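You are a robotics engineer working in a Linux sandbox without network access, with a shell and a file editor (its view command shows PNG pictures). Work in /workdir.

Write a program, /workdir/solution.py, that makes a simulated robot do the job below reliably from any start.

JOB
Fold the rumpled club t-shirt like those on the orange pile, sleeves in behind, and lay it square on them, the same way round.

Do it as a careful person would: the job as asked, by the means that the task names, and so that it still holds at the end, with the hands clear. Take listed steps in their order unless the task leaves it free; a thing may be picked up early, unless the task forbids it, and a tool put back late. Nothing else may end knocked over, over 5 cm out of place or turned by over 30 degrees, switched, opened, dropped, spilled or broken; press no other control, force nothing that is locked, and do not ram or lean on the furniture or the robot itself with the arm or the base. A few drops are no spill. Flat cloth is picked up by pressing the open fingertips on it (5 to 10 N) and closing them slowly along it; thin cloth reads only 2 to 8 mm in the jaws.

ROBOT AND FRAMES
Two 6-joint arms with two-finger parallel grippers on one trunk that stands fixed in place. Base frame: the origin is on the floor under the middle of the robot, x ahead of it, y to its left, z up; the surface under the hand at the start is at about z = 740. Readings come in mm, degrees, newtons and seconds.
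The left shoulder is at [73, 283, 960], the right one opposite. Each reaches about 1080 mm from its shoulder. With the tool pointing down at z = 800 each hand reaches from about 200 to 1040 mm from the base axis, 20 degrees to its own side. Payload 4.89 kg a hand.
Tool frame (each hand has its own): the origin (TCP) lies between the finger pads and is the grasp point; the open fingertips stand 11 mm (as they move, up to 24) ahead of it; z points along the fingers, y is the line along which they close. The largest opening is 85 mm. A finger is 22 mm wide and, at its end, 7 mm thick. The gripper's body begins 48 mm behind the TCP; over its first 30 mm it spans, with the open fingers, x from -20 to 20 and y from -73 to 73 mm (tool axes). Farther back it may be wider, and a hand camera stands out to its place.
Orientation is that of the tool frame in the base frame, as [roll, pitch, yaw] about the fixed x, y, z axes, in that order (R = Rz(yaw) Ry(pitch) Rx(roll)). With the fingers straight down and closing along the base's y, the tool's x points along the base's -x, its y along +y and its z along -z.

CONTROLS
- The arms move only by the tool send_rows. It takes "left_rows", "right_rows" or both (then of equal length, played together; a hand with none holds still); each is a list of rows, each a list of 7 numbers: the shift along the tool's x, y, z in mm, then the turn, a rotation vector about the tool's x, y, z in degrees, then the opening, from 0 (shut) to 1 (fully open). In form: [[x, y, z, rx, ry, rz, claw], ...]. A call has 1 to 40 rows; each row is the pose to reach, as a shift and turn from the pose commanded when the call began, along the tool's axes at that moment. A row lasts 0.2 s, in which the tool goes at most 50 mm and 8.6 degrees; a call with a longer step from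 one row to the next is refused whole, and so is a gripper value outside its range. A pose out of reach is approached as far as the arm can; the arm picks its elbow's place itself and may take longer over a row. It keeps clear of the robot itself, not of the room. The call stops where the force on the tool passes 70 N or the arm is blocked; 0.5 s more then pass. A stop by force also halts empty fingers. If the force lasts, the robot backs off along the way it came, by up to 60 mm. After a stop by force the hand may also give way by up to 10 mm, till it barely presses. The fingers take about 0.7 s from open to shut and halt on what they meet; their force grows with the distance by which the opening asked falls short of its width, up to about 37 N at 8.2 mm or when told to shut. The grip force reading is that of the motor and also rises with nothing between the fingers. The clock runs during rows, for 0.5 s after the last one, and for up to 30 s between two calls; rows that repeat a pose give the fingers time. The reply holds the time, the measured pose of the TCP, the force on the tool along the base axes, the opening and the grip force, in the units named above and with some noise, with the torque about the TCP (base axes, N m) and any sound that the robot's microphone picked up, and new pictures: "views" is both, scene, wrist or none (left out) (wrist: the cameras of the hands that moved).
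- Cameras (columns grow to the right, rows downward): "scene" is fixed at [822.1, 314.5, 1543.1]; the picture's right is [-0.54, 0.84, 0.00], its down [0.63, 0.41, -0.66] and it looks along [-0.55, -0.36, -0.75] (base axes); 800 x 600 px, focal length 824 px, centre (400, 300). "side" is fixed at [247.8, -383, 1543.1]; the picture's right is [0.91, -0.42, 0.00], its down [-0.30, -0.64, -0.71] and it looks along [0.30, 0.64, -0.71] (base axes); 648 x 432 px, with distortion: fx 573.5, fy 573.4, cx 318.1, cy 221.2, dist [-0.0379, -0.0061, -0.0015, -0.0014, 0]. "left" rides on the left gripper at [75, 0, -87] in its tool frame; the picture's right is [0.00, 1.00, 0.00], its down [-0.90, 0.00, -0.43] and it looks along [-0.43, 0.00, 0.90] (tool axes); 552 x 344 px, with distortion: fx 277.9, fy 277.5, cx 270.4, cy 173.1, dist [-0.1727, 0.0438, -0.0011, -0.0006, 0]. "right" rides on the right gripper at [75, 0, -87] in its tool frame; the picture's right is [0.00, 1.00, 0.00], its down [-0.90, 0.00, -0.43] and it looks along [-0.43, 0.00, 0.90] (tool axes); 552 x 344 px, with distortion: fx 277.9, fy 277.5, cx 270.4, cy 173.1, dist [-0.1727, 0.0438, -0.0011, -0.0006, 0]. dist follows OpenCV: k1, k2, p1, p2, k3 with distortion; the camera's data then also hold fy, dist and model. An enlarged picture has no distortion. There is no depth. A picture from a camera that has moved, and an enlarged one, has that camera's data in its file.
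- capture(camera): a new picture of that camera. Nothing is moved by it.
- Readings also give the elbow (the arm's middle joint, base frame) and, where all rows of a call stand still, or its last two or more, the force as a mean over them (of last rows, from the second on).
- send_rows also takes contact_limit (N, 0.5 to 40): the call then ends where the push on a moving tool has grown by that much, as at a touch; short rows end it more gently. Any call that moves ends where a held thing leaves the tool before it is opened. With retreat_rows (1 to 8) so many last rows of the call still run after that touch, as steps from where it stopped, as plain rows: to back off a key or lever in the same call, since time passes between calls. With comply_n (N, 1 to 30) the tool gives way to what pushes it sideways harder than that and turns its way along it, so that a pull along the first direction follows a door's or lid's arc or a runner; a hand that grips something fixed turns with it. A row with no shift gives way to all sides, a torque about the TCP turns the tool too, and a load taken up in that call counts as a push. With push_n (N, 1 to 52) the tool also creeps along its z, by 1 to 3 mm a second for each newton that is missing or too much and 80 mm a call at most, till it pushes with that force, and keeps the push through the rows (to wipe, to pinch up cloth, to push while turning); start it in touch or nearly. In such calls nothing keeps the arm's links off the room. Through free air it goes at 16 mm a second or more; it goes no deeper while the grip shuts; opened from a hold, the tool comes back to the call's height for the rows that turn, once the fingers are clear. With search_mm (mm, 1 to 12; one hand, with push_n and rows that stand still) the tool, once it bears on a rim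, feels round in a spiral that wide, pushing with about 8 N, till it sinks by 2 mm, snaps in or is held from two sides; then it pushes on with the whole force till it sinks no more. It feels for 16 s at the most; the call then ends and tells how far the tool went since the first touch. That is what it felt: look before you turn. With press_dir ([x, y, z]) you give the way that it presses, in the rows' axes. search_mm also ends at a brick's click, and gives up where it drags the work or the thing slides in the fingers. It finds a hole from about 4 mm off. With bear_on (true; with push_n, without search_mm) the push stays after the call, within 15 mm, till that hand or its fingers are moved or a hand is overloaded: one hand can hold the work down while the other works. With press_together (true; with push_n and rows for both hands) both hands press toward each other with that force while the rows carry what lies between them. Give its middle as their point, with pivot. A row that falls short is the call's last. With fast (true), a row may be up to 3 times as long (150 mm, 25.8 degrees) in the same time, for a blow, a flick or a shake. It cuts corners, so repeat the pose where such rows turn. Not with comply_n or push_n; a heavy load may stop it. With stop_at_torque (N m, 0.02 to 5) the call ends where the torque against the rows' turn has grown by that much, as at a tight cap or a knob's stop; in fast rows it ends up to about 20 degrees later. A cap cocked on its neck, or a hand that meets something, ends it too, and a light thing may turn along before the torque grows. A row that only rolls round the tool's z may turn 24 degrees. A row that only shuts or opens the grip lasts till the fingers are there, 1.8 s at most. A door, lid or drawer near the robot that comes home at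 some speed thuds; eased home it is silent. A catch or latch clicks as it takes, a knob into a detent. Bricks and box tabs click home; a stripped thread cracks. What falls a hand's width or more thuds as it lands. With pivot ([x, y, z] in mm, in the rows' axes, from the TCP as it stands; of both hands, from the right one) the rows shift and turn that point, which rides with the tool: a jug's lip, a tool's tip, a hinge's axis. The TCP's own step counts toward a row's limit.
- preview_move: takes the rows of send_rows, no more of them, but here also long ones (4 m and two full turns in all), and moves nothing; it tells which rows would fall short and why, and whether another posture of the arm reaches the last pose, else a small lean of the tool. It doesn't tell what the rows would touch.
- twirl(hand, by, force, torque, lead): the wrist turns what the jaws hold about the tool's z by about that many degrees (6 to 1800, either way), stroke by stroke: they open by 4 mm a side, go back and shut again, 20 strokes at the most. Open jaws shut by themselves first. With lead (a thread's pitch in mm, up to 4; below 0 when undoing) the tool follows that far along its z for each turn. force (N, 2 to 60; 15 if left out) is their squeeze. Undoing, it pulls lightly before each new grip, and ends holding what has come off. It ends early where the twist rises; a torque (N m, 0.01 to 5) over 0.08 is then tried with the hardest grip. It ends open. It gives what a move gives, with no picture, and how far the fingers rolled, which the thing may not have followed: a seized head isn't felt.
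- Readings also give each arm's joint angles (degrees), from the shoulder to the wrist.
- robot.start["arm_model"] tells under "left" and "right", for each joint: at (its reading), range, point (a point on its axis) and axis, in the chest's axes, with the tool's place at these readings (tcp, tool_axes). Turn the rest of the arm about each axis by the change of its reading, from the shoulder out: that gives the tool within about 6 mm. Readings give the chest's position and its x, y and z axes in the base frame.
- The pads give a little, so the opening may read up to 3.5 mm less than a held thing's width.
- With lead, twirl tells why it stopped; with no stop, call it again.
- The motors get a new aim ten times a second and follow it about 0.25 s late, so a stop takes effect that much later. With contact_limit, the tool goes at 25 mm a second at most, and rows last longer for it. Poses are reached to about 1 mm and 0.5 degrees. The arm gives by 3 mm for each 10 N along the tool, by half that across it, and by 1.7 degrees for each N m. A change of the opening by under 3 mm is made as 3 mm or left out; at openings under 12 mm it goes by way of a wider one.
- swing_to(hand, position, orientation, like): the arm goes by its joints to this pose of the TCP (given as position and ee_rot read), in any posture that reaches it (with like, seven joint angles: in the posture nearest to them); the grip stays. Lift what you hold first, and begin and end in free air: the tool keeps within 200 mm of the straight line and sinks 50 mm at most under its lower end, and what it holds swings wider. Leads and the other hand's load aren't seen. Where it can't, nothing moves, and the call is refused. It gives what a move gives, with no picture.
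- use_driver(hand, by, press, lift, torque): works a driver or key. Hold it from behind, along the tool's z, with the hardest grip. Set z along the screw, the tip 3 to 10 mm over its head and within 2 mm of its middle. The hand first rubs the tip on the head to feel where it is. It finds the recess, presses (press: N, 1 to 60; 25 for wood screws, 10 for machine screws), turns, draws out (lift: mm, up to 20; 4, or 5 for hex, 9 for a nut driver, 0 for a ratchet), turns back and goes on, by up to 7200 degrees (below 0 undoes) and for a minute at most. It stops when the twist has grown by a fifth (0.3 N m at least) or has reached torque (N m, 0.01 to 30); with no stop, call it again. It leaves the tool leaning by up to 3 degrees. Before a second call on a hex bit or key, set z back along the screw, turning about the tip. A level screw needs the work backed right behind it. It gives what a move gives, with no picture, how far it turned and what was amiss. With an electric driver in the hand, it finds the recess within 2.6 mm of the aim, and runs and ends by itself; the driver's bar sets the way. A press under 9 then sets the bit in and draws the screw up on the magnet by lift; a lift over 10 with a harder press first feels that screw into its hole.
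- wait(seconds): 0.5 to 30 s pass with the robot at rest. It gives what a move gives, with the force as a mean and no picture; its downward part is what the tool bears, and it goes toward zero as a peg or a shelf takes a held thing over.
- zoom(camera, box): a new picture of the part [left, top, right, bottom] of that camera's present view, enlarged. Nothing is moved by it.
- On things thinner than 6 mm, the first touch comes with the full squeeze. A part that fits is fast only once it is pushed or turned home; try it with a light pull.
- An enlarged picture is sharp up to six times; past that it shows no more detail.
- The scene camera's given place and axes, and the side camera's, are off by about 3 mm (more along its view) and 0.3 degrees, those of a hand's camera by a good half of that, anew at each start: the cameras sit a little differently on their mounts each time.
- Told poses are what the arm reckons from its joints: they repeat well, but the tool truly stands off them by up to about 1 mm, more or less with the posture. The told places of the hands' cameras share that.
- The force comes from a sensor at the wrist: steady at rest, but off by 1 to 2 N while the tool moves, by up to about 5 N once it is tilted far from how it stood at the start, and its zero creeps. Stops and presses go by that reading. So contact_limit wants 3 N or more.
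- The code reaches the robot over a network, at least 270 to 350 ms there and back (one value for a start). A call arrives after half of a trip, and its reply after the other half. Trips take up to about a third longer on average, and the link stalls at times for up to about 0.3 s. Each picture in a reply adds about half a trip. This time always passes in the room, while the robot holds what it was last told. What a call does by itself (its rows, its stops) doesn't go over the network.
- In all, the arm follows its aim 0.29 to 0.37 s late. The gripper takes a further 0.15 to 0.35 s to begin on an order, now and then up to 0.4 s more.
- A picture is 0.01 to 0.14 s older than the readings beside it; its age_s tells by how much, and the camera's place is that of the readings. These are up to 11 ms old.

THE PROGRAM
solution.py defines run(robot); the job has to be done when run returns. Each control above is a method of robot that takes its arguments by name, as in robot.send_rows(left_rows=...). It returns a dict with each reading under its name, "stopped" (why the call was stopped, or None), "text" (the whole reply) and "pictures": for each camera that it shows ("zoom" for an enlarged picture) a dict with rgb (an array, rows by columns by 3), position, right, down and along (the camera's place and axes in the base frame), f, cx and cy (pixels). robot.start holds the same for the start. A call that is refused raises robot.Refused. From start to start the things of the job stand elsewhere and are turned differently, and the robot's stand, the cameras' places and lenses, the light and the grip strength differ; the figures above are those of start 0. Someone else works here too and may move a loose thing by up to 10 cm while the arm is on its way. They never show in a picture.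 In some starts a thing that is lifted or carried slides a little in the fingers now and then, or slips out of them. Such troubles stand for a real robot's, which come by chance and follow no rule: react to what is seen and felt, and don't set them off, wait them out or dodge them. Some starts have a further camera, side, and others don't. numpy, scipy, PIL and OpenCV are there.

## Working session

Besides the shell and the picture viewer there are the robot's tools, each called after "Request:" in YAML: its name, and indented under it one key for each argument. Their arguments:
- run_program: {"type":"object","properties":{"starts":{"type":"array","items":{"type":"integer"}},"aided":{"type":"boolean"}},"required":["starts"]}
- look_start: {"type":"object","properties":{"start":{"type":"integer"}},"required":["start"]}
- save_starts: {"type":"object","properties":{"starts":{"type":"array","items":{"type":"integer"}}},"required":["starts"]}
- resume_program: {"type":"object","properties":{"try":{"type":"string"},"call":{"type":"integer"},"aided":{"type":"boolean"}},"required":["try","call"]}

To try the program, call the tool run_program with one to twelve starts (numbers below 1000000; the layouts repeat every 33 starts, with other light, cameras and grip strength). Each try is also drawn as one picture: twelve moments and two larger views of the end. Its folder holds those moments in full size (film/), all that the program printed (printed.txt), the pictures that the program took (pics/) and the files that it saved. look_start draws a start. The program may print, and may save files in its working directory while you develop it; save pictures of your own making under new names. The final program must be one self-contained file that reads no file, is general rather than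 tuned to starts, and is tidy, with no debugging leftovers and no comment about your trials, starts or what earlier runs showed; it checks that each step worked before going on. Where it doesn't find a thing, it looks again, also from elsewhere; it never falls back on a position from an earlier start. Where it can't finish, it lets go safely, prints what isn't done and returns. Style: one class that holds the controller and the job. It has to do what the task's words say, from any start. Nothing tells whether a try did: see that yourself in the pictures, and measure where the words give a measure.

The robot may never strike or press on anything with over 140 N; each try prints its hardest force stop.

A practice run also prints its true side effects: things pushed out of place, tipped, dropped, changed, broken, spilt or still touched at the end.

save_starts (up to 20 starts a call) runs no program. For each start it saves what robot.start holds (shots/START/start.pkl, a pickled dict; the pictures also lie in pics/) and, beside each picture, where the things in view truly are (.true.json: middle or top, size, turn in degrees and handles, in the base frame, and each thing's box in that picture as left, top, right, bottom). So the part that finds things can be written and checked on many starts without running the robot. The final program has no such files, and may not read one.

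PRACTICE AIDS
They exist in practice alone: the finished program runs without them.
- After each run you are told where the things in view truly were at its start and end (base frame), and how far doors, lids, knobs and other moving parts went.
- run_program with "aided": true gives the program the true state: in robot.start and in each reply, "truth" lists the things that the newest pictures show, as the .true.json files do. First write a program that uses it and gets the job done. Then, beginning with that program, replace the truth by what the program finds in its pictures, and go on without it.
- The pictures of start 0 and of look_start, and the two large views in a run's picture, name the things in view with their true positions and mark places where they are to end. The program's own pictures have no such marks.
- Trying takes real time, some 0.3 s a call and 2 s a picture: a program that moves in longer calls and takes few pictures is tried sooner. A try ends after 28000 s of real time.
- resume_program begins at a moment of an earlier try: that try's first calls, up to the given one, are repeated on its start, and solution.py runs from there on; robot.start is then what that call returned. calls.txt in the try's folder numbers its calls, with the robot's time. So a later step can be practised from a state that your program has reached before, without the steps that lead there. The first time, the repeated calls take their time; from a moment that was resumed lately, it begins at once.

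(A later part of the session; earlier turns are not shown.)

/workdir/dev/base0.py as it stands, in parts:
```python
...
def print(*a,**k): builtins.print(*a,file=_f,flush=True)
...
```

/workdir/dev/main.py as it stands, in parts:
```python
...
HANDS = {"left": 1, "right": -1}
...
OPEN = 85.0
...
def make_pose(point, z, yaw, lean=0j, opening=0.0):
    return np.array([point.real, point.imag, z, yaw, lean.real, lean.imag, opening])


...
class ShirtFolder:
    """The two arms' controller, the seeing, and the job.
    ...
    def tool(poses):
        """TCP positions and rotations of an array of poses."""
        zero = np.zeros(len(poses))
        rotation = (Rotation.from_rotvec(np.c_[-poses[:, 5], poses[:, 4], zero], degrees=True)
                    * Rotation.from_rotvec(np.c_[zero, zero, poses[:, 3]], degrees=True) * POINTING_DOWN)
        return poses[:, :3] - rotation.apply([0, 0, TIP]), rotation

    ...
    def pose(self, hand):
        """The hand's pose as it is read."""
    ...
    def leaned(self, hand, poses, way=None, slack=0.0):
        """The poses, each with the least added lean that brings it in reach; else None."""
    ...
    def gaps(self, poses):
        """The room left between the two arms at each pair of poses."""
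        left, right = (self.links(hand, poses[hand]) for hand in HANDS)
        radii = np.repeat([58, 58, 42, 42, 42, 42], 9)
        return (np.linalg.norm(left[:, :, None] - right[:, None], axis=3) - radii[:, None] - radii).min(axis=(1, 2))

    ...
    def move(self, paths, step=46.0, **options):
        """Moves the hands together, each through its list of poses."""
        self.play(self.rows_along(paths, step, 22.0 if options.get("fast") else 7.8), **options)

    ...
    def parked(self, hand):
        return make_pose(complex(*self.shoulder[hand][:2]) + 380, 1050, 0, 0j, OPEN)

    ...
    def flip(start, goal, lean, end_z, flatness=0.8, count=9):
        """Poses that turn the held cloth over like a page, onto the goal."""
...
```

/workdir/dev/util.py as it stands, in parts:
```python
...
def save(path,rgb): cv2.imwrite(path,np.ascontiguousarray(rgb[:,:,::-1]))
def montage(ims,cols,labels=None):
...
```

Request:
run_program:
  starts: [0,1,2,3,7,8,10,11,13,15,17,18]
  aided: true

```text
start 0: the program ran to its end; ended at 233 s after 135 calls; force stops 0; side effects: none; picture: runs/011_start0/film.png
truly, at the start (base frame, mm): orange t-shirt middle [500.0, -5.0, 770.0], its own corners (two of the hem, then the upper outer ends) [[428.0, 30.0, 742.0], [484.0, -31.0, 745.0], [472.0, -87.0, 741.0], [463.0, 93.0, 741.0]], the middle of its top edge [592.0, -48.0, 749.0], 17% lying open; folded orange t-shirt middle [430.0, -277.0, 771.0], turned -68.0 degrees; folded orange t-shirt middle [438.0, -266.0, 750.0], turned -71.0 degrees
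truly, at the end (base frame, mm): orange t-shirt middle [433.0, -285.0, 794.0], its own corners (two of the hem, then the upper outer ends) [[517.0, -209.0, 792.0], [572.0, -305.0, 780.0], [456.0, -254.0, 794.0], [427.0, -274.0, 786.0]], the middle of its top edge [543.0, -246.0, 791.0], 29% lying open; folded orange t-shirt middle [430.0, -277.0, 771.0], turned -68.0 degrees; folded orange t-shirt middle [438.0, -266.0, 750.0], turned -71.0 degrees
0 (1, 0, 2, 17)
The shirt lies folded on the pile.
['toss', 'spread_by_hem', 'fold_flap', 'fold_flap', 'fold_in_half', 'stack'] 207.47256030344897 655.9991853242618

start 1: the program ran to its end; ended at 227 s after 136 calls; force stops 0; side effects: none; picture: runs/011_start1/film.png
truly, at the start (base frame, mm): orange t-shirt middle [534.0, 68.0, 770.0], its own corners (two of the hem, then the upper outer ends) [[454.0, 78.0, 742.0], [526.0, 38.0, 745.0], [533.0, -19.0, 741.0], [467.0, 149.0, 741.0]], the middle of its top edge [635.0, 57.0, 749.0], 18% lying open; folded orange t-shirt middle [477.0, -376.0, 771.0], turned -89.0 degrees; folded orange t-shirt middle [486.0, -372.0, 750.0], turned -91.0 degrees
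truly, at the end (base frame, mm): orange t-shirt middle [474.0, -385.0, 795.0], its own corners (two of the hem, then the upper outer ends) [[596.0, -339.0, 790.0], [598.0, -437.0, 782.0], [497.0, -354.0, 801.0], [497.0, -418.0, 794.0]], the middle of its top edge [584.0, -389.0, 790.0], 27% lying open; folded orange t-shirt middle [477.0, -376.0, 771.0], turned -89.0 degrees; folded orange t-shirt middle [486.0, -372.0, 750.0], turned -91.0 degrees
1 (1, 0, 2, 24)
The shirt lies folded on the pile.
['toss', 'spread_by_hem', 'fold_flap', 'fold_flap', 'fold_in_half', 'stack'] 208.5001259302444 651.9968154804372

start 2: the program crashed; ended at 127 s after 79 calls; force stops 0; side effects: none; picture: runs/011_start2/film.png
truly, at the start (base frame, mm): orange t-shirt middle [665.0, 166.0, 770.0], its own corners (two of the hem, then the upper outer ends) [[584.0, 167.0, 742.0], [661.0, 135.0, 745.0], [674.0, 80.0, 741.0], [589.0, 239.0, 741.0]], the middle of its top edge [766.0, 166.0, 749.0], 18% lying open; folded orange t-shirt middle [682.0, -155.0, 771.0], turned -85.0 degrees; folded orange t-shirt middle [694.0, -147.0, 750.0], turned -87.0 degrees
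truly, at the end (base frame, mm): orange t-shirt middle [635.0, 252.0, 747.0], its own corners (two of the hem, then the upper outer ends) [[886.0, 393.0, 755.0], [885.0, 200.0, 755.0], [528.0, 171.0, 752.0], [521.0, 443.0, 745.0]], the middle of its top edge [412.0, 214.0, 742.0], 70% lying open; folded orange t-shirt middle [694.0, -147.0, 750.0], turned -87.0 degrees; folded orange t-shirt middle [682.0, -155.0, 771.0], turned -85.0 degrees
^^^^^^^^^^^^^^^^^^^^^^^^^^^^^^^^^^^^^^^^
  File "solution.py", line 1026, in play
    super().play(rows, **options)
    ~~~~~~~~~~~~^^^^^^^^^^^^^^^^^
  File "solution.py", line 219, in play
    raise RuntimeError(f"the {hand} hand fell short")
RuntimeError: the left hand fell short

During handling of the above exception, another exception occurred:

Traceback (most recent call last):
  File "solution.py", line 980, in recover
    self.put_down()
    ~~~~~~~~~~~~~^^
  File "solution.py", line 958, in put_down
    self.let_go(dict.fromkeys(HANDS, 0j), 45)
    ~~~~~~~~~~~^^^^^^^^^^^^^^^^^^^^^^^^^^^^^^
  File "solution.py", line 317, in let_go
    self.move(paths)
    ~~~~~~~~~^^^^^^^
  File "solution.py", line 223, in move
    self.play(self.rows_along(paths, step, 22.0 if options.get("fast") else 7.8), **options)
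    ~~~~~~~~~^^^^^^^^^^^^^^^^^^^^^^^^^^^^^^^^^^^^^^^^^^^^^^^^^^^^^^^^^^^^^^^^^^^^^^^^^^^^^^^
  File "solution.py", line 1026, in play
    super().play(rows, **options)
    ~~~~~~~~~~~~^^^^^^^^^^^^^^^^^
  File "solution.py", line 219, in play
    raise RuntimeError(f"the {hand} hand fell short")
RuntimeError: the left hand fell short

During handling of the above exception, another exception occurred:

Traceback (most recent call last):
  File "solution.py", line 1124, in run
    _run(robot)
    ~~~~^^^^^^^
  File "solution.py", line 1109, in run
    d.work()
    ~~~~~~^^
  File "solution.py", line 975, in work
    self.recover(trouble)
    ~~~~~~~~~~~~^^^^^^^^^
  File "solution.py", line 1085, in recover
    super().recover(trouble)
    ~~~~~~~~~~~~~~~^^^^^^^^^
  File "solution.py", line 982, in recover
    self.let_go(dict.fromkeys(HANDS, 0j), 45)
    ~~~~~~~~~~~^^^^^^^^^^^^^^^^^^^^^^^^^^^^^^
  File "solution.py", line 317, in let_go
    self.move(paths)
    ~~~~~~~~~^^^^^^^
  File "solution.py", line 223, in move
    self.play(self.rows_along(paths, step, 22.0 if options.get("fast") else 7.8), **options)
    ~~~~~~~~~^^^^^^^^^^^^^^^^^^^^^^^^^^^^^^^^^^^^^^^^^^^^^^^^^^^^^^^^^^^^^^^^^^^^^^^^^^^^^^^
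  File "solution.py", line 1026, in play
    super().play(rows, **options)
    ~~~~~~~~~~~~^^^^^^^^^^^^^^^^^
  File "solution.py", line 219, in play
    raise RuntimeError(f"the {hand} hand fell short")
RuntimeError: the left hand fell short

start 3: the program ran to its end; ended at 213 s after 134 calls; force stops 0; side effects: none; picture: runs/011_start3/film.png
truly, at the start (base frame, mm): orange t-shirt middle [486.0, -82.0, 770.0], its own corners (two of the hem, then the upper outer ends) [[408.0, -63.0, 742.0], [476.0, -111.0, 745.0], [477.0, -167.0, 741.0], [428.0, 6.0, 741.0]], the middle of its top edge [586.0, -103.0, 749.0], 17% lying open; folded orange t-shirt middle [437.0, -427.0, 771.0], turned -98.0 degrees; folded orange t-shirt middle [447.0, -431.0, 750.0], turned -101.0 degrees
truly, at the end (base frame, mm): orange t-shirt middle [434.0, -426.0, 794.0], its own corners (two of the hem, then the upper outer ends) [[567.0, -405.0, 794.0], [554.0, -465.0, 787.0], [474.0, -393.0, 795.0], [473.0, -482.0, 791.0]], the middle of its top edge [547.0, -434.0, 793.0], 26% lying open; folded orange t-shirt middle [437.0, -427.0, 771.0], turned -98.0 degrees; folded orange t-shirt middle [447.0, -431.0, 750.0], turned -101.0 degrees
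3 (0, 0, 2, 24)
The shirt lies folded on the pile.
['toss', 'spread_by_hem', 'fold_flap', 'fold_flap', 'fold_in_half', 'stack'] 205.88114445181134 548.6070125089351

start 7: the program ran to its end; ended at 270 s after 152 calls; force stops 0; side effects: none; picture: runs/011_start7/film.png
truly, at the start (base frame, mm): orange t-shirt middle [518.0, -10.0, 770.0], its own corners (two of the hem, then the upper outer ends) [[446.0, 25.0, 742.0], [502.0, -36.0, 745.0], [490.0, -91.0, 741.0], [482.0, 88.0, 741.0]], the middle of its top edge [610.0, -54.0, 749.0], 18% lying open; folded orange t-shirt middle [457.0, -344.0, 771.0], turned -68.0 degrees; folded orange t-shirt middle [465.0, -334.0, 750.0], turned -70.0 degrees
truly, at the end (base frame, mm): orange t-shirt middle [446.0, -345.0, 794.0], its own corners (two of the hem, then the upper outer ends) [[550.0, -238.0, 787.0], [580.0, -358.0, 787.0], [451.0, -343.0, 787.0], [471.0, -317.0, 793.0]], the middle of its top edge [553.0, -305.0, 790.0], 32% lying open; folded orange t-shirt middle [457.0, -344.0, 771.0], turned -68.0 degrees; folded orange t-shirt middle [465.0, -334.0, 750.0], turned -70.0 degrees
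7 (1, 1, 2, 17)
The shirt lies folded on the pile.
['toss', 'spread_by_hem', 'fold_flap', 'fold_flap', 'fold_in_half', 'stack'] 206.37994229917274 649.1094524011623

start 8: the program ran to its end; ended at 230 s after 140 calls; force stops 0; side effects: none; picture: runs/011_start8/film.png
truly, at the start (base frame, mm): orange t-shirt middle [607.0, -55.0, 770.0], its own corners (two of the hem, then the upper outer ends) [[532.0, -27.0, 742.0], [593.0, -82.0, 745.0], [587.0, -139.0, 741.0], [561.0, 40.0, 741.0]], the middle of its top edge [703.0, -89.0, 749.0], 18% lying open; folded orange t-shirt middle [530.0, -318.0, 771.0], turned -100.0 degrees; folded orange t-shirt middle [540.0, -322.0, 750.0], turned -102.0 degrees
truly, at the end (base frame, mm): orange t-shirt middle [532.0, -320.0, 795.0], its own corners (two of the hem, then the upper outer ends) [[649.0, -318.0, 787.0], [640.0, -411.0, 785.0], [565.0, -290.0, 799.0], [545.0, -347.0, 795.0]], the middle of its top edge [643.0, -347.0, 788.0], 27% lying open; folded orange t-shirt middle [530.0, -318.0, 771.0], turned -100.0 degrees; folded orange t-shirt middle [540.0, -322.0, 750.0], turned -102.0 degrees
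8 (0, 0, 2, 17)
The shirt lies folded on the pile.
['toss', 'spread_by_hem', 'fold_flap', 'fold_flap', 'fold_in_half', 'stack'] 257.40549301594183 596.9913963345982

start 10: the program ran to its end; ended at 478 s after 231 calls; force stops 0; side effects: none; picture: runs/011_start10/film.png
truly, at the start (base frame, mm): orange t-shirt middle [630.0, 278.0, 770.0], its own corners (two of the hem, then the upper outer ends) [[551.0, 289.0, 742.0], [623.0, 248.0, 745.0], [629.0, 191.0, 741.0], [565.0, 360.0, 741.0]], the middle of its top edge [731.0, 265.0, 749.0], 17% lying open; folded orange t-shirt middle [566.0, -214.0, 771.0], turned -93.0 degrees; folded orange t-shirt middle [575.0, -214.0, 750.0], turned -96.0 degrees
truly, at the end (base frame, mm): orange t-shirt middle [577.0, 193.0, 747.0], its own corners (two of the hem, then the upper outer ends) [[824.0, 356.0, 745.0], [779.0, 105.0, 744.0], [429.0, 51.0, 759.0], [481.0, 321.0, 741.0]], the middle of its top edge [354.0, 207.0, 745.0], 76% lying open; folded orange t-shirt middle [566.0, -214.0, 771.0], turned -93.0 degrees; folded orange t-shirt middle [575.0, -214.0, 750.0], turned -96.0 degrees
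10 (1, 0, 2, 24)
['toss', 'spread_by_hem', 'spread_by_hem', 'drag', 'spread_by_hem', 'spread_by_hem', 'spread_by_hem', 'spread_by_hem', 'spread_by_hem', 'spread_by_hem'] 308.98176542315105 847.100472992679

start 11: the program ran to its end; ended at 216 s after 135 calls; force stops 0; side effects: none; picture: runs/011_start11/film.png
truly, at the start (base frame, mm): orange t-shirt middle [552.0, -52.0, 770.0], its own corners (two of the hem, then the upper outer ends) [[489.0, -2.0, 742.0], [530.0, -74.0, 745.0], [506.0, -125.0, 741.0], [537.0, 52.0, 741.0]], the middle of its top edge [632.0, -113.0, 749.0], 18% lying open; folded orange t-shirt middle [450.0, -385.0, 771.0], turned -97.0 degrees; folded orange t-shirt middle [459.0, -388.0, 750.0], turned -100.0 degrees
truly, at the end (base frame, mm): orange t-shirt middle [449.0, -383.0, 795.0], its own corners (two of the hem, then the upper outer ends) [[553.0, -344.0, 796.0], [538.0, -454.0, 797.0], [503.0, -352.0, 799.0], [486.0, -389.0, 794.0]], the middle of its top edge [563.0, -407.0, 790.0], 27% lying open; folded orange t-shirt middle [450.0, -385.0, 771.0], turned -97.0 degrees; folded orange t-shirt middle [459.0, -388.0, 750.0], turned -100.0 degrees
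11 (1, 0, 2, 17)
The shirt lies folded on the pile.
['toss', 'spread_by_hem', 'fold_flap', 'fold_flap', 'fold_in_half', 'stack'] 254.34310252506907 601.6325661241816

start 13: the program ran to its end; ended at 208 s after 135 calls; force stops 0; side effects: none; picture: runs/011_start13/film.png
truly, at the start (base frame, mm): orange t-shirt middle [495.0, 17.0, 770.0], its own corners (two of the hem, then the upper outer ends) [[415.0, 26.0, 742.0], [488.0, -14.0, 745.0], [495.0, -70.0, 741.0], [427.0, 97.0, 741.0]], the middle of its top edge [596.0, 6.0, 749.0], 18% lying open; folded orange t-shirt middle [437.0, -286.0, 771.0], turned -100.0 degrees; folded orange t-shirt middle [447.0, -290.0, 750.0], turned -102.0 degrees
truly, at the end (base frame, mm): orange t-shirt middle [437.0, -283.0, 796.0], its own corners (two of the hem, then the upper outer ends) [[564.0, -274.0, 774.0], [512.0, -345.0, 800.0], [431.0, -294.0, 799.0], [468.0, -286.0, 795.0]], the middle of its top edge [548.0, -299.0, 792.0], 27% lying open; folded orange t-shirt middle [437.0, -286.0, 771.0], turned -100.0 degrees; folded orange t-shirt middle [447.0, -290.0, 750.0], turned -102.0 degrees
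13 (0, 0, 2, 17)
The shirt lies folded on the pile.
['toss', 'spread_by_hem', 'fold_flap', 'fold_flap', 'fold_in_half', 'stack'] 204.4129232770331 647.0869294340761

start 15: the program ran to its end; ended at 208 s after 142 calls; force stops 0; side effects: none; picture: runs/011_start15/film.png
truly, at the start (base frame, mm): orange t-shirt middle [771.0, 313.0, 770.0], its own corners (two of the hem, then the upper outer ends) [[691.0, 304.0, 742.0], [771.0, 283.0, 745.0], [791.0, 230.0, 741.0], [686.0, 376.0, 741.0]], the middle of its top edge [872.0, 327.0, 749.0], 18% lying open; folded orange t-shirt middle [696.0, -17.0, 771.0], turned -66.0 degrees; folded orange t-shirt middle [704.0, -8.0, 750.0], turned -68.0 degrees
truly, at the end (base frame, mm): orange t-shirt middle [743.0, 318.0, 744.0], its own corners (two of the hem, then the upper outer ends) [[960.0, 496.0, 771.0], [944.0, 157.0, 756.0], [613.0, 75.0, 752.0], [611.0, 544.0, 746.0]], the middle of its top edge [520.0, 306.0, 742.0], 89% lying open; folded orange t-shirt middle [696.0, -17.0, 771.0], turned -66.0 degrees; folded orange t-shirt middle [704.0, -8.0, 750.0], turned -68.0 degrees
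15 (1, 0, 2, 17)
['toss', 'toss', 'spread_by_hem', 'drag', 'spread_by_hem', 'toss', 'TROUBLE the right hand fell short', 'spread_by_hem', 'toss', 'TROUBLE the right hand fell short'] 457.6161405547482 896.0

start 17: the program ran to its end; ended at 217 s after 136 calls; force stops 0; side effects: none; picture: runs/011_start17/film.png
truly, at the start (base frame, mm): orange t-shirt middle [620.0, 114.0, 770.0], its own corners (two of the hem, then the upper outer ends) [[541.0, 127.0, 742.0], [612.0, 84.0, 745.0], [616.0, 28.0, 741.0], [557.0, 197.0, 741.0]], the middle of its top edge [721.0, 99.0, 749.0], 17% lying open; folded orange t-shirt middle [504.0, -303.0, 771.0], turned -103.0 degrees; folded orange t-shirt middle [514.0, -305.0, 750.0], turned -106.0 degrees
truly, at the end (base frame, mm): orange t-shirt middle [506.0, -304.0, 795.0], its own corners (two of the hem, then the upper outer ends) [[635.0, -286.0, 783.0], [619.0, -366.0, 784.0], [560.0, -280.0, 812.0], [503.0, -316.0, 793.0]], the middle of its top edge [613.0, -332.0, 793.0], 26% lying open; folded orange t-shirt middle [504.0, -303.0, 771.0], turned -103.0 degrees; folded orange t-shirt middle [514.0, -305.0, 750.0], turned -106.0 degrees
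17 (0, 0, 2, 24)
The shirt lies folded on the pile.
['toss', 'spread_by_hem', 'fold_flap', 'fold_flap', 'fold_in_half', 'stack'] 306.48640461427703 753.5002097244964

start 18: the program ran to its end; ended at 343 s after 203 calls; force stops 0; side effects: none; picture: runs/011_start18/film.png
truly, at the start (base frame, mm): orange t-shirt middle [640.0, 340.0, 770.0], its own corners (two of the hem, then the upper outer ends) [[566.0, 371.0, 742.0], [625.0, 312.0, 745.0], [616.0, 257.0, 741.0], [598.0, 436.0, 741.0]], the middle of its top edge [735.0, 301.0, 749.0], 18% lying open; folded orange t-shirt middle [704.0, 29.0, 771.0], turned -66.0 degrees; folded orange t-shirt middle [711.0, 37.0, 750.0], turned -68.0 degrees
truly, at the end (base frame, mm): orange t-shirt middle [567.0, 301.0, 750.0], its own corners (two of the hem, then the upper outer ends) [[473.0, 596.0, 742.0], [636.0, 338.0, 747.0], [553.0, 140.0, 747.0], [746.0, 338.0, 748.0]], the middle of its top edge [653.0, 135.0, 742.0], 48% lying open; folded orange t-shirt middle [704.0, 29.0, 771.0], turned -66.0 degrees; folded orange t-shirt middle [711.0, 37.0, 750.0], turned -68.0 degrees
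18 (1, 0, 2, 24)
['toss', 'spread_by_hem', 'drag', 'toss', 'spread_by_hem', 'TROUBLE the left hand fell short', 'toss', 'spread_by_hem', 'toss', 'spread_by_hem', 'TROUBLE the left hand fell short'] 359.95515953516224 994.5122781280118
```

```bash
cd /workdir/dev; python3 meas.py 011 0,1,3,7,8,11,13,17; python3 vs.py 011 0,1,3,7,8,11,13,17 end 4 380 190
```

```text
0 strip  91/99 97/105 96/104 96/101 94/100 92/91 top [785.0]
   packet 103/105 104/105 104/103 105/102 100/102 95/102 L 236 top [784.0]
   end    92/111 97/121 104/123 106/128 104/129 100/128 x -111 128 y -129 106 top [821.0]
1 strip  93/101 93/103 89/96 89/91 86/85 82/80 top [784.0]
   packet 95/97 98/98 99/99 99/99 98/98 97/99 L 234 top [783.0]
   end    88/105 92/113 94/116 94/122 95/126 94/128 x -118 117 y -128 96 top [821.0]
3 strip  93/91 98/87 99/81 100/77 102/77 98/76 top [774.0]
   packet 93/93 93/94 95/96 96/97 96/95 96/94 L 233 top [787.0]
   end    92/94 96/97 103/100 107/104 110/105 111/101 x -113 124 y -105 111 top [816.0]
7 strip  92/98 106/105 118/111 114/99 108/91 102/83 top [772.0]
   packet 121/117 113/114 108/110 104/104 101/100 99/97 L 242 top [786.0]
   end    114/114 121/120 128/117 132/116 128/115 114/112 x -122 124 y -120 132 top [817.0]
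8 strip  98/94 104/94 107/90 105/86 100/87 95/80 top [778.0]
   packet 100/102 101/101 103/101 102/101 99/101 98/99 L 233 top [786.0]
   end    98/102 99/108 105/111 107/112 106/110 104/112 x -112 128 y -112 107 top [832.0]
11 strip  93/96 96/96 93/91 94/88 94/89 85/91 top [779.0]
   packet 94/95 97/97 99/98 98/98 97/97 96/96 L 236 top [784.0]
   end    93/97 99/100 107/105 115/105 119/107 120/107 x -123 123 y -108 120 top [821.0]
13 strip  93/95 98/94 100/91 102/85 105/86 99/87 top [774.0]
   packet 98/99 97/98 97/97 97/96 96/96 94/97 L 237 top [792.0]
   end    99/95 101/97 109/103 114/104 117/102 115/100 x -111 125 y -104 117 top [819.0]
17 strip  92/94 92/93 89/90 89/84 91/81 89/81 top [766.0]
   packet 90/93 93/92 94/94 95/96 96/95 97/95 L 237 top [782.0]
   end    88/89 95/96 98/99 101/102 103/105 105/105 x -109 128 y -106 106 top [819.0]
```

View /workdir/pics/a.png

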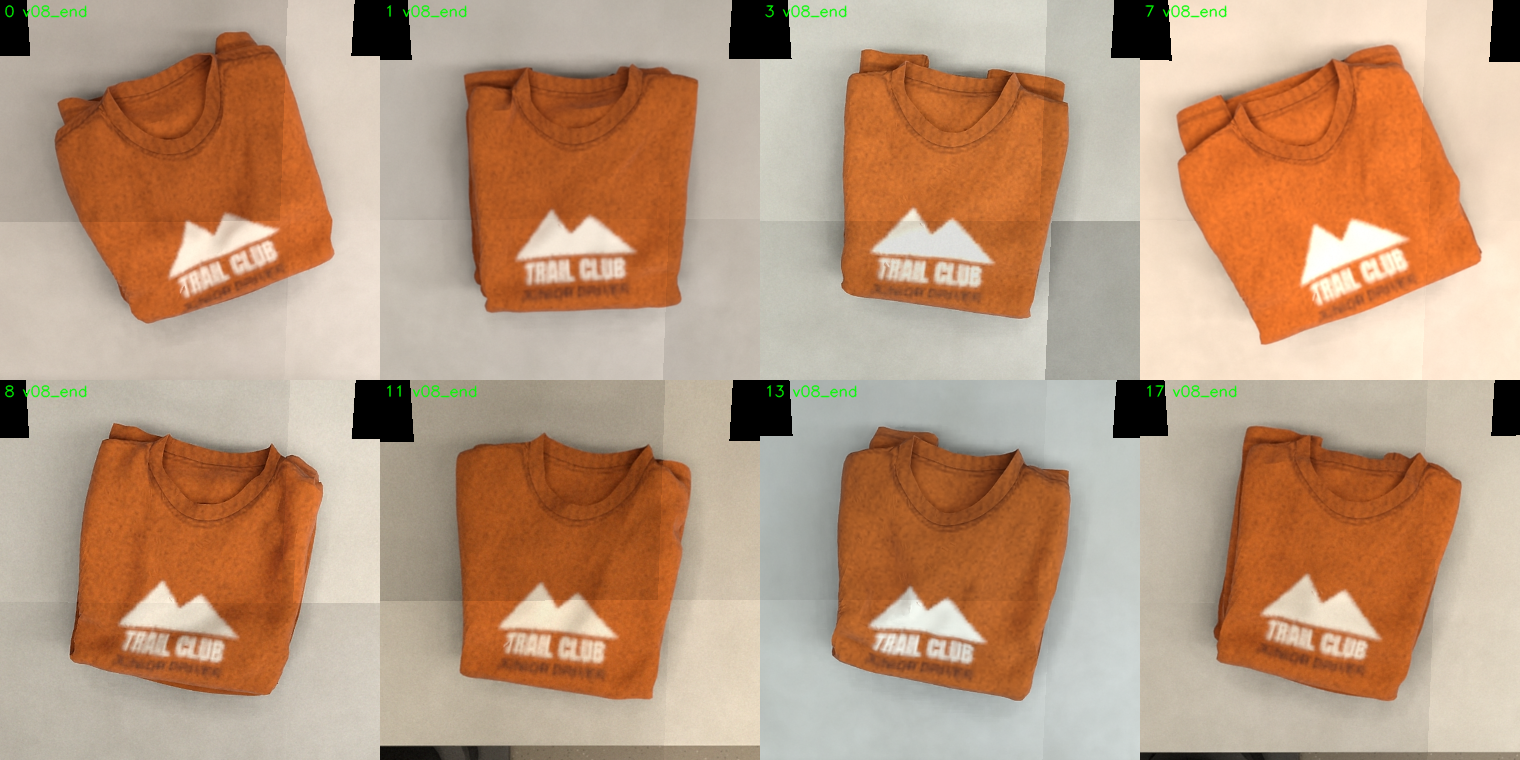

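```bash
cd /workdir/dev; python3 - <<'E'
from util import *
ims=[];lab=[]
for k in (0,1,3,7,8,11,13,17):
    f=glob.glob(f'../runs/011_start{k}/s*_end.png')[0]
    im=cv2.imread(f)[:,:,::-1]; ims.append(cv2.resize(im,(500,375),interpolation=cv2.INTER_AREA)); lab.append(str(k))
save('../pics/b.png',montage(ims,4,lab))
E
python3 vs.py 011 2,10,15,18 shirt 9 220 400
```

```text
(no output)
```

View /workdir/pics/b.png

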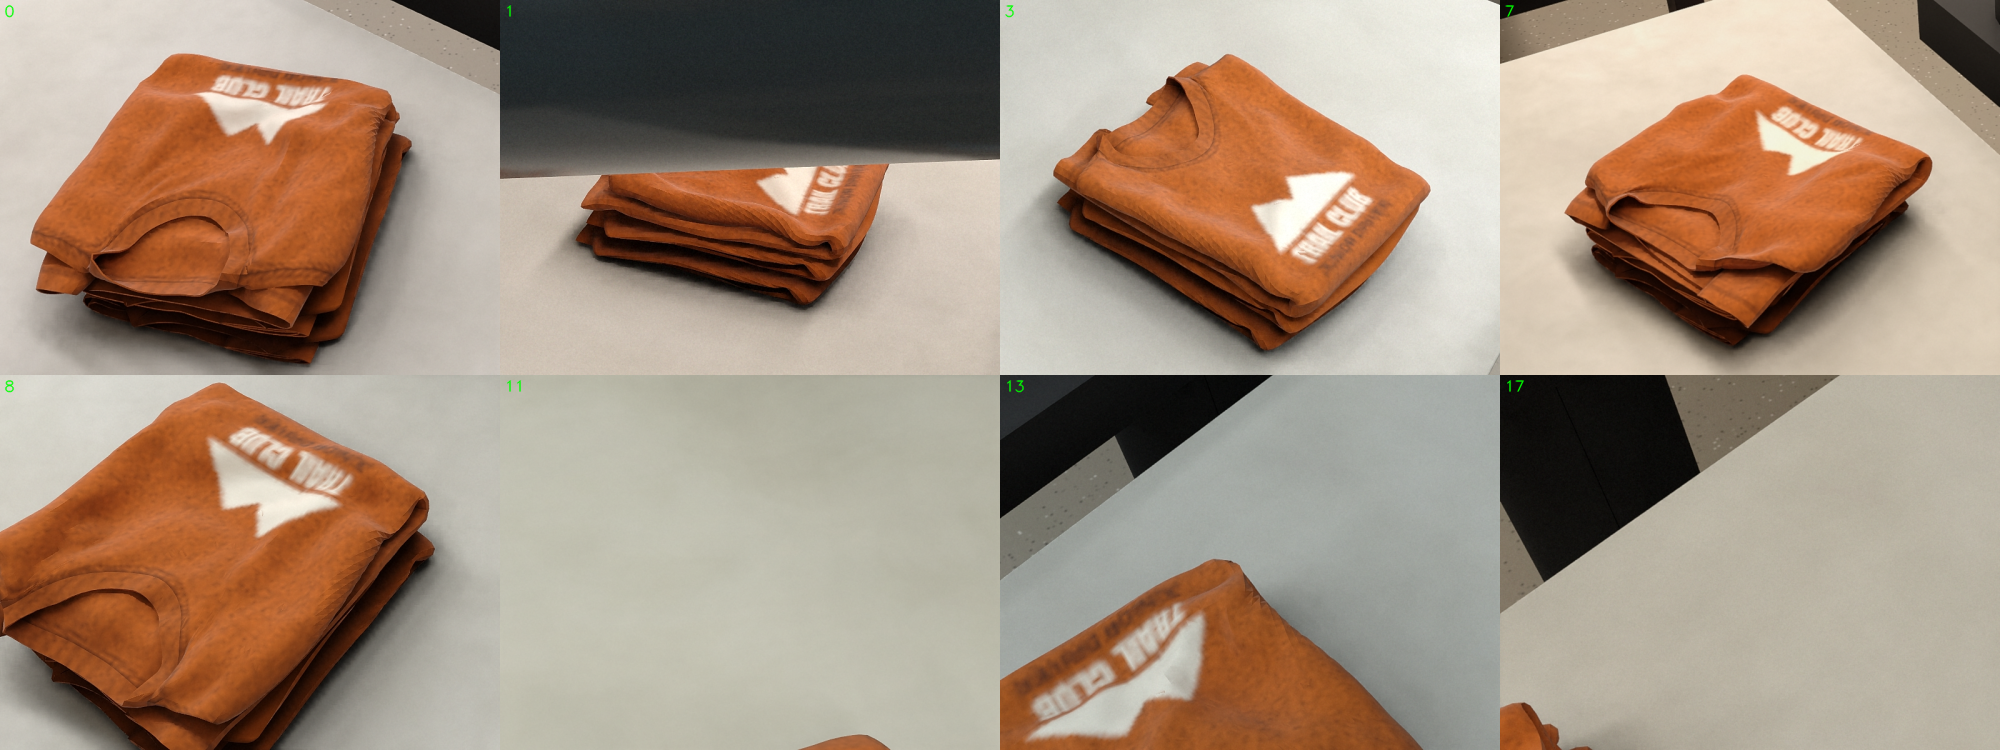

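View /workdir/pics/a.png

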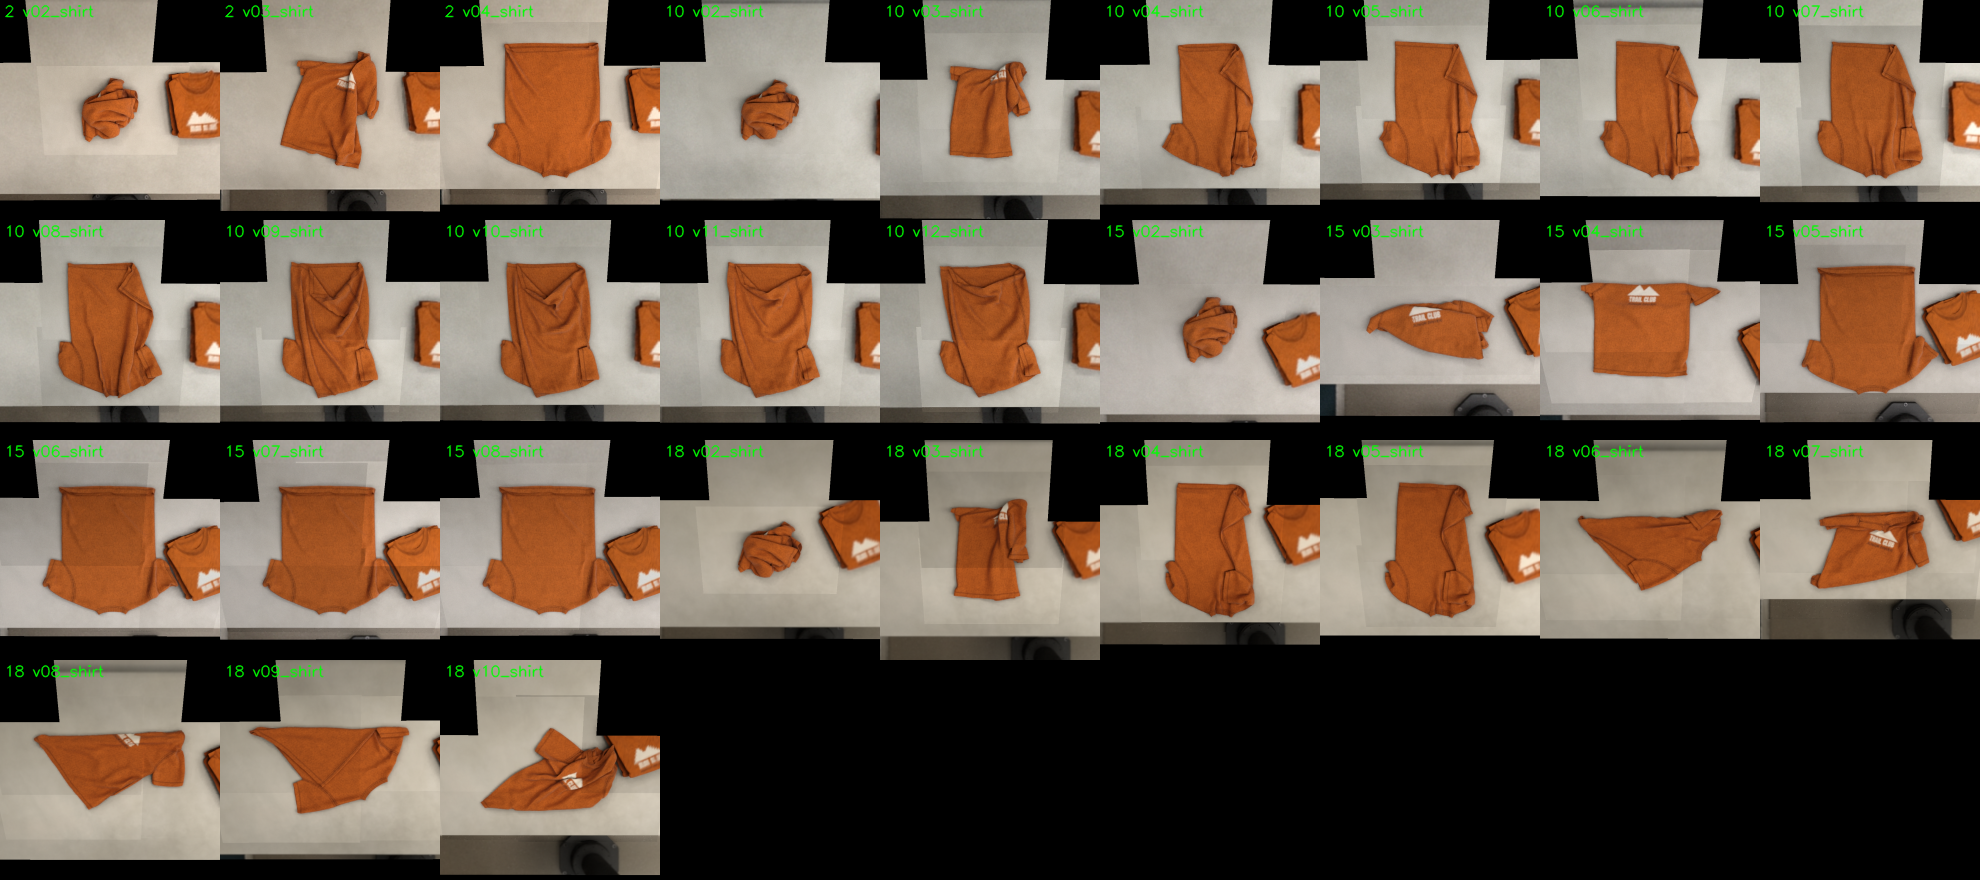

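```bash
cd /workdir/runs; tail -22 011_start2/log.txt | cut -c1-250; echo; grep -B4 -A3 TROUBLE 011_start15/log.txt | cut -c1-250; echo; grep -B5 -A3 TROUBLE 011_start18/log.txt | cut -c1-250; ls 011_start2; tail -8 011_start2/calls.txt | cut -c1-600
```

```text
[52 73]   play 8 {'push_n': 6}  | l [540, 380, 742, -108, -3, 1] w2.8 g13 F[-2, 1, 6] | r [465, 138, 742, 81, -3, 0] w3.2 g14 F[-2, 0, 6]
[53 78]   play 13   | l [398, 360, 1278, -90, 0, 0] w2.8 g13 F[0, 0, -1] | r [398, 108, 1277, 99, 0, 0] w3.2 g14 F[0, 0, -1]
[54 80]   play 1 {'contact_limit': 3.5}  | l [395, 400, 1280, -90, 0, 0] w2.8 g13 F[0, -2, 0] | r [395, 67, 1281, 99, 0, 0] w3.2 g14 F[0, 2, -1]
[55 89]   play 38   | l [396, 397, 1280, -90, 0, 0] w2.8 g13 F[0, -2, 0] | r [396, 70, 1279, 98, 0, 0] w3.2 g13 F[0, 1, 0]
[56 94]   play 20   | l [862, 399, 753, -90, 10, 0] w2.8 g13 F[0, -1, 0] | r [863, 72, 753, 99, -4, -9] w3.2 g13 F[0, 1, 0]
[57 96]   play 4   | l [863, 400, 756, -90, 10, 0] w32.0 g0 F[0, 0, 0] | r [863, 72, 756, 99, -4, -9] w32.0 g0 F[0, 0, 0]
[58 97]   play 4   | l [897, 400, 870, -90, 0, 0] w32.0 g0 F[0, 0, 0] | r [898, 71, 870, 99, -15, -9] w32.0 g0 F[0, 0, 0]
[59 101]   play 14   | l [634, 259, 1266, 0, 12, 0] w85.2 g0 F[1, 0, 0] | r [710, -157, 1129, 0, 14, 0] w85.2 g0 F[-1, 1, 0]
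[64 101] pile (np.complex128(679.7-157.4j), np.float64(5.0), 230, 204, 1, np.complex128(618-154j)) 778.5 [([682.0, -155.0, 771.0], -85.0), ([694.0, -147.0, 750.0], -87.0)]
[70 101] LOOK 4 (np.int64(167571), True, None) [{'name': 'orange t-shirt', 'centre': [635.0, 224.0, 745.0], 'top_z': 770.0, 'own_corners': [[884.0, 397.0, 755.0], [881.0, 71.0, 756.0], [544.0, 44.0, 741.0], [521.0, 443.0, 745.0]], 'lies_open': 0.92, 
[70 101]   body (np.float64(0.7), 486, -179) packet None
[70 101] EVENT fold_flap
[71 110]   play 11   | l [864, 62, 869, 0, 0, -3] w36.0 g0 F[0, 0, 0] | r [523, 14, 870, 0, 0, -3] w36.0 g0 F[0, 0, 0]
[72 112]   play 5   | l [866, 62, 741, 0, 0, -3] w36.0 g1 F[0, 0, 3] | r [524, 17, 742, 1, 0, -3] w36.0 g0 F[-1, -1, 6]
[73 114]   play 8 {'push_n': 6}  | l [866, 78, 742, 0, 0, -3] w2.8 g7 F[0, -2, 6] | r [524, 35, 744, 1, 0, -3] w3.2 g9 F[1, -3, 6]
[74 117]   play 2   | l [866, 78, 743, 0, 0, -3] w2.4 g36 F[0, 0, 1] | r [524, 35, 745, 1, 0, -3] w2.4 g36 F[0, -1, 2]
[75 120]   play 9   | l [865, 170, 773, 0, 0, 7] w2.4 g36 F[0, 0, 0] | r [522, 208, 814, 1, 0, 6] w2.4 g35 F[0, -1, 0]
[75 120] EVENT TROUBLE the left hand fell short
[76 122]   play 4   | l [865, 170, 776, 0, 0, 7] w45.2 g0 F[1, 0, 0] | r [523, 207, 817, 1, 0, 6] w45.2 g0 F[0, 0, 0]
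[77 123]   play 4   | l [865, 170, 799, 0, 0, 8] w45.2 g0 F[0, 0, 0] | r [522, 207, 826, 1, 0, 6] w45.2 g0 F[0, 0, 0]
[78 125]   play 4   | l [865, 170, 802, 0, 0, 8] w45.2 g0 F[1, 0, 0] | r [523, 207, 829, 1, 0, 6] w45.2 g0 F[0, 0, 0]
[79 126]   play 4   | l [865, 170, 827, 0, 0, 8] w45.2 g0 F[0, 0, 0] | r [522, 207, 844, 1, 0, 6] w45.2 g0 F[0, 0, -1]

[112 168]   body (np.float64(1.53), 462, -179) packet None
[112 168] EVENT spread_by_hem
[112 168] EVENT toss
[113 178]   play 11   | l [963, 480, 866, 55, -3, 5] w52.1 g0 F[0, 0, 0] | r [541, 247, 878, 11, -7, -2] w52.1 g0 F[0, 0, 0]
[113 178] EVENT TROUBLE the right hand fell short
[114 179]   play 4   | l [962, 480, 869, 55, -3, 5] w44.8 g0 F[0, 0, 0] | r [541, 247, 881, 11, -7, -2] w45.1 g0 F[0, 0, 0]
[115 182]   play 4   | l [963, 480, 910, 55, -6, 0] w44.8 g0 F[0, 0, 0] | r [540, 248, 921, 11, 0, 0] w45.1 g0 F[0, -1, 0]
[116 185]   play 11   | l [683, 345, 1264, 0, 5, 0] w84.8 g0 F[0, 2, -1] | r [689, -76, 1131, 0, 10, 0] w85.1 g0 F[0, 1, 0]
--
[127 185]   body (np.float64(1.51), 462, -179) packet None
[127 185] EVENT spread_by_hem
[127 185] EVENT toss
[128 195]   play 11   | l [963, 481, 867, 54, -4, 4] w52.1 g0 F[0, 0, 0] | r [543, 246, 877, 11, -7, -1] w52.1 g0 F[1, 0, 0]
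[128 195] EVENT TROUBLE the right hand fell short
[129 196]   play 4   | l [964, 480, 871, 54, -4, 4] w44.8 g0 F[0, 0, -1] | r [543, 246, 880, 11, -7, -1] w44.8 g0 F[0, 0, 0]
[130 198]   play 4   | l [963, 480, 911, 54, -6, 0] w44.8 g0 F[0, 0, -1] | r [543, 247, 921, 11, 0, 0] w44.8 g0 F[0, 0, 0]
[131 202]   play 11   | l [693, 344, 1266, 0, 5, 0] w85.1 g0 F[0, 1, 0] | r [688, -76, 1130, 0, 10, 0] w85.1 g0 F[0, 0, 1]

[115 190]   play 8 {'push_n': 6}  | l [594, 550, 742, -76, -3, 0] w2.9 g11 F[-2, 0, 6] | r [753, 317, 746, 33, -20, -16] w3.3 g12 F[1, -3, 6]
[116 193]   play 2   | l [594, 550, 743, -76, -3, -1] w2.4 g34 F[1, 0, 3]
[117 198]   play 16   | l [396, 521, 1277, -110, 0, 0] w2.4 g34 F[0, -1, 0] | r [395, 240, 1276, -1, -6, -12] w3.3 g12 F[0, 0, -1]
[118 200]   play 2 {'contact_limit': 3.5}  | l [395, 549, 1280, -111, 0, 0] w2.4 g34 F[0, -3, -1] | r [395, 215, 1281, -1, -4, -9] w3.3 g14 F[0, 2, 0]
[119 204]   play 35   | l [300, 610, 949, -110, 0, 2] w2.4 g33 F[1, -2, 0] | r [305, 281, 956, -2, 0, 0] w3.3 g12 F[0, 1, 0]
[119 204] EVENT TROUBLE the left hand fell short
[120 209]   play 14   | l [644, 560, 781, -111, 0, 0] w2.4 g33 F[1, -1, 0] | r [645, 232, 782, -2, 0, 0] w3.3 g12 F[0, 0, 0]
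[121 212]   play 4   | l [644, 560, 784, -111, 0, 0] w45.1 g0 F[0, 0, 0] | r [646, 231, 785, -2, 0, 0] w44.9 g0 F[0, 0, 0]
[122 213]   play 3   | l [646, 560, 870, -111, 0, 0] w45.1 g0 F[0, 0, 0] | r [646, 231, 869, -2, 0, 0] w44.9 g0 F[-1, 0, -1]
--
[184 311]   play 2   | l [537, 637, 742, -88, -3, 0] w2.4 g33 F[1, 0, 2]
[185 316]   play 16   | l [399, 534, 1278, -107, 0, 0] w2.4 g33 F[0, -1, 0] | r [395, 234, 1277, 98, -5, -11] w1.5 g34 F[0, 0, 0]
[186 318]   play 2 {'contact_limit': 3.5}  | l [395, 549, 1280, -108, 0, 0] w2.4 g33 F[1, -3, 0] | r [395, 215, 1281, 98, -5, -9] w1.5 g34 F[0, 3, -1]
[187 322]   play 11 {'fast': True}  | l [394, 564, 1320, -108, 0, 0] w2.4 g34 F[0, -2, 0] | r [395, 235, 1319, 98, -8, -15] w1.5 g34 F[0, 1, -2]
[188 326]   play 35   | l [291, 609, 942, -107, 0, 4] w2.4 g34 F[0, -2, 0] | r [295, 282, 947, 98, 0, -4] w1.5 g34 F[0, 1, 0]
[188 326] EVENT TROUBLE the left hand fell short
[189 330]   play 14   | l [644, 556, 780, -108, 0, 0] w2.4 g34 F[0, -1, 1] | r [645, 232, 779, 97, 0, 0] w1.5 g34 F[-1, 1, 1]
[190 333]   play 4   | l [645, 557, 783, -108, 0, 0] w45.1 g0 F[0, 0, 0] | r [645, 232, 782, 97, 0, 0] w45.1 g0 F[-1, 0, -1]
[191 334]   play 3   | l [645, 556, 870, -108, 0, 0] w45.1 g0 F[0, 0, 0] | r [644, 232, 870, 97, 0, 0] w45.1 g0 F[-1, 0, 0]
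calls.txt
film
film.png
log.txt
pics
printed.txt
solution.py
v01_pile.pkl
v01_pile.png
v02_shirt.pkl
v02_shirt.png
v03_shirt.pkl
v03_shirt.png
v04_shirt.pkl
v04_shirt.png
72 111.5 s send_rows
73 114.5 s send_rows
74 117.1 s send_rows
75 119.7 s send_rows
76 122.2 s send_rows
77 123.4 s send_rows
78 125.2 s send_rows
79 126.4 s send_rows
```

```bash
cd /workdir/dev; cat > probe2.py <<'E'


def run(robot):
    d = ShirtFolder(robot)
    print([np.round(r).tolist() for r in robot.start["arm_model"]["left"]["range"]])
    def rows_of(paths):
        call = {}
        for hand, poses in paths.items():
            poses = d.leaned(hand, poses, slack=99)
            position, rotation = d.tool(poses)
            origin, axes = d.tool(d.pose(hand)[None])
            back = axes[0].inv()
            call[hand + "_rows"] = np.c_[back.apply(position - origin), (back * rotation).as_rotvec(degrees=True), np.clip(poses[:, 6] / OPEN, 0, 1)].tolist()
        return call
    def case(name, paths):
        d.move({h: [d.parked(h)] for h in HANDS})
        r = robot.preview_move(**rows_of(paths))
        print("==", name, "gaps", np.round(d.gaps({h: d.leaned(h, paths[h], slack=99) for h in HANDS})), {k: v for k, v in r.items() if k != "pictures"})
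        try:
            d.move(paths)
            print("   moved")
        except RuntimeError as e:
            print("   ", e, d.reading["text"][:900])
        try:
            d.move({h: [d.parked(h)] for h in HANDS})
        except RuntimeError as e:
            print("    back:", e)
    a = {"left": make_pose(866 + 78j, 790, 0, -3j), "right": make_pose(524 + 35j, 790, 1, -3j)}
    g = {"left": 866 + 208j, "right": 522 + 290j}
    case("flap2", {h: [a[h] + make_pose(0j, 80, 0), a[h]] + d.flip(a[h], g[h], 10j, 800) for h in HANDS})
    case("toss15", {"left": [make_pose(963 + 480j, 870, 55)], "right": [make_pose(541 + 265j, 870, 11, -7 - 2j)]})
    case("wrist", {"left": [make_pose(395 + 549j, 1280, -108), make_pose(200 + 609j, 940, -108)], "right": [make_pose(395 + 215j, 1280, 98), make_pose(200 + 282j, 940, 98)]})
E
cat main.py probe2.py > ../solution.py
```

```text
(no output)
```

Request:
run_program:
  starts: [2]
  aided: true

```text
start 2: the program ran to its end; ended at 35 s after 12 calls; force stops 0; side effects: none; picture: runs/012_start2/film.png
truly, at the start (base frame, mm): orange t-shirt middle [665.0, 166.0, 770.0], its own corners (two of the hem, then the upper outer ends) [[584.0, 167.0, 742.0], [661.0, 135.0, 745.0], [674.0, 80.0, 741.0], [589.0, 239.0, 741.0]], the middle of its top edge [766.0, 166.0, 749.0], 18% lying open; folded orange t-shirt middle [682.0, -155.0, 771.0], turned -85.0 degrees; folded orange t-shirt middle [694.0, -147.0, 750.0], turned -87.0 degrees
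truly, at the end (base frame, mm): orange t-shirt middle [665.0, 166.0, 770.0], its own corners (two of the hem, then the upper outer ends) [[584.0, 167.0, 742.0], [661.0, 135.0, 745.0], [674.0, 80.0, 741.0], [589.0, 239.0, 741.0]], the middle of its top edge [766.0, 166.0, 749.0], 18% lying open
ue: [0.06, 0.02, 0.02]
right_width: 0.0
right_gripper_force: 27.6
right_joint angles: [46.0, 46.7, 0.0, 61.9, 115.3, 92.6, 35.1]
right_elbow: [269.9, -191.9, 1251.0]
right hand out of reach, approached as far as the arm can: row 16 (row 16: the arm would meet the other arm; short by 17.0 mm and 1.0 degrees)
left joints allow a turn about the tool's z of: [210.0, -130.0]
right joints allow a turn about the tool's z of: [140.0, -210.0]
chest position: [0.1, -0.0, 960.1]
chest axes: [[1.0, 0.0001, 0.0], [
== wrist gaps [209. -87.] {'stopped': None, 'text': 'left hand would fall short: row 2 (row 2: the arm would meet the other arm; short by 181.0 mm and 1.0 degrees; another posture of the arm reaches the last pose)\nright hand would fall short: row 2 (row 2: the arm would meet the other arm; short by 174.0 mm and 5.0 degrees; no clear posture reaches the last pose from here)', 'left hand would fall short': 'row 2 (row 2: the arm would meet the other arm; short by 181.0 mm and 1.0 degrees; another posture of the arm reaches the last pose)', 'right hand would fall short': 'row 2 (row 2: the arm would meet the other arm; short by 174.0 mm and 5.0 degrees; no clear posture reaches the last pose from here)', 'truth': [{'name': 'orange t-shirt', 'centre': [665.0, 166.0, 770.0], 'corners': [[551.0, 236.0, 755.0], [681.0, 61.0, 753.0], [783.0, 159.0, 746.0], [640.0, 263.0, 749.0]], 'top_z': 828.0, 'own_corners': [[584.0, 167.0, 742.0], [661.0, 135.0, 745.0], [674.0, 80.0, 741.0], [589.0,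 239.0, 741.0]], 'lies_open': 0.18, 'neck': [766.0, 166.0, 749.0]}]}
    the left hand fell short t: 30.5
left_position: [284.8, 583.6, 1111.6]
left_ee_rot: [179.7, -0.1, 71.8]
left_force: [0.8, -0.2, 0.4]
left_torque: [0.03, 0.1, 0.03]
left_width: 0.0
left_gripper_force: 28.1
left_joint angles: [-65.1, -35.4, 0.0, 118.5, 83.2, 89.7, -173.3]
left_elbow: [-37.1, 194.1, 1306.1]
left hand out of reach, approached as far as the arm can: row 22 (row 22: the arm would meet the other arm; short by 16.0 mm and 5.0 degrees)
right_position: [284.1, 253.2, 1105.7]
right_ee_rot: [-179.3, 2.5, -82.4]
right_force: [0.1, -0.2, 0.7]
right_torque: [0.04, 0.03, 0.02]
right_width: 0.0
right_gripper_force: 28.2
right_joint angles: [60.4, 27.2, 0.0, 62.1, 91.6, 89.1, -37.2]
right_elbow: [150.0, -247.9, 1338.0]
right hand out of reach, approached as far as the arm can: row 22 (row 22: the arm would meet the other arm; short by 8.0 mm and 3.0 degrees)
left joints allow a turn about the tool's z of: [0.0, -
```

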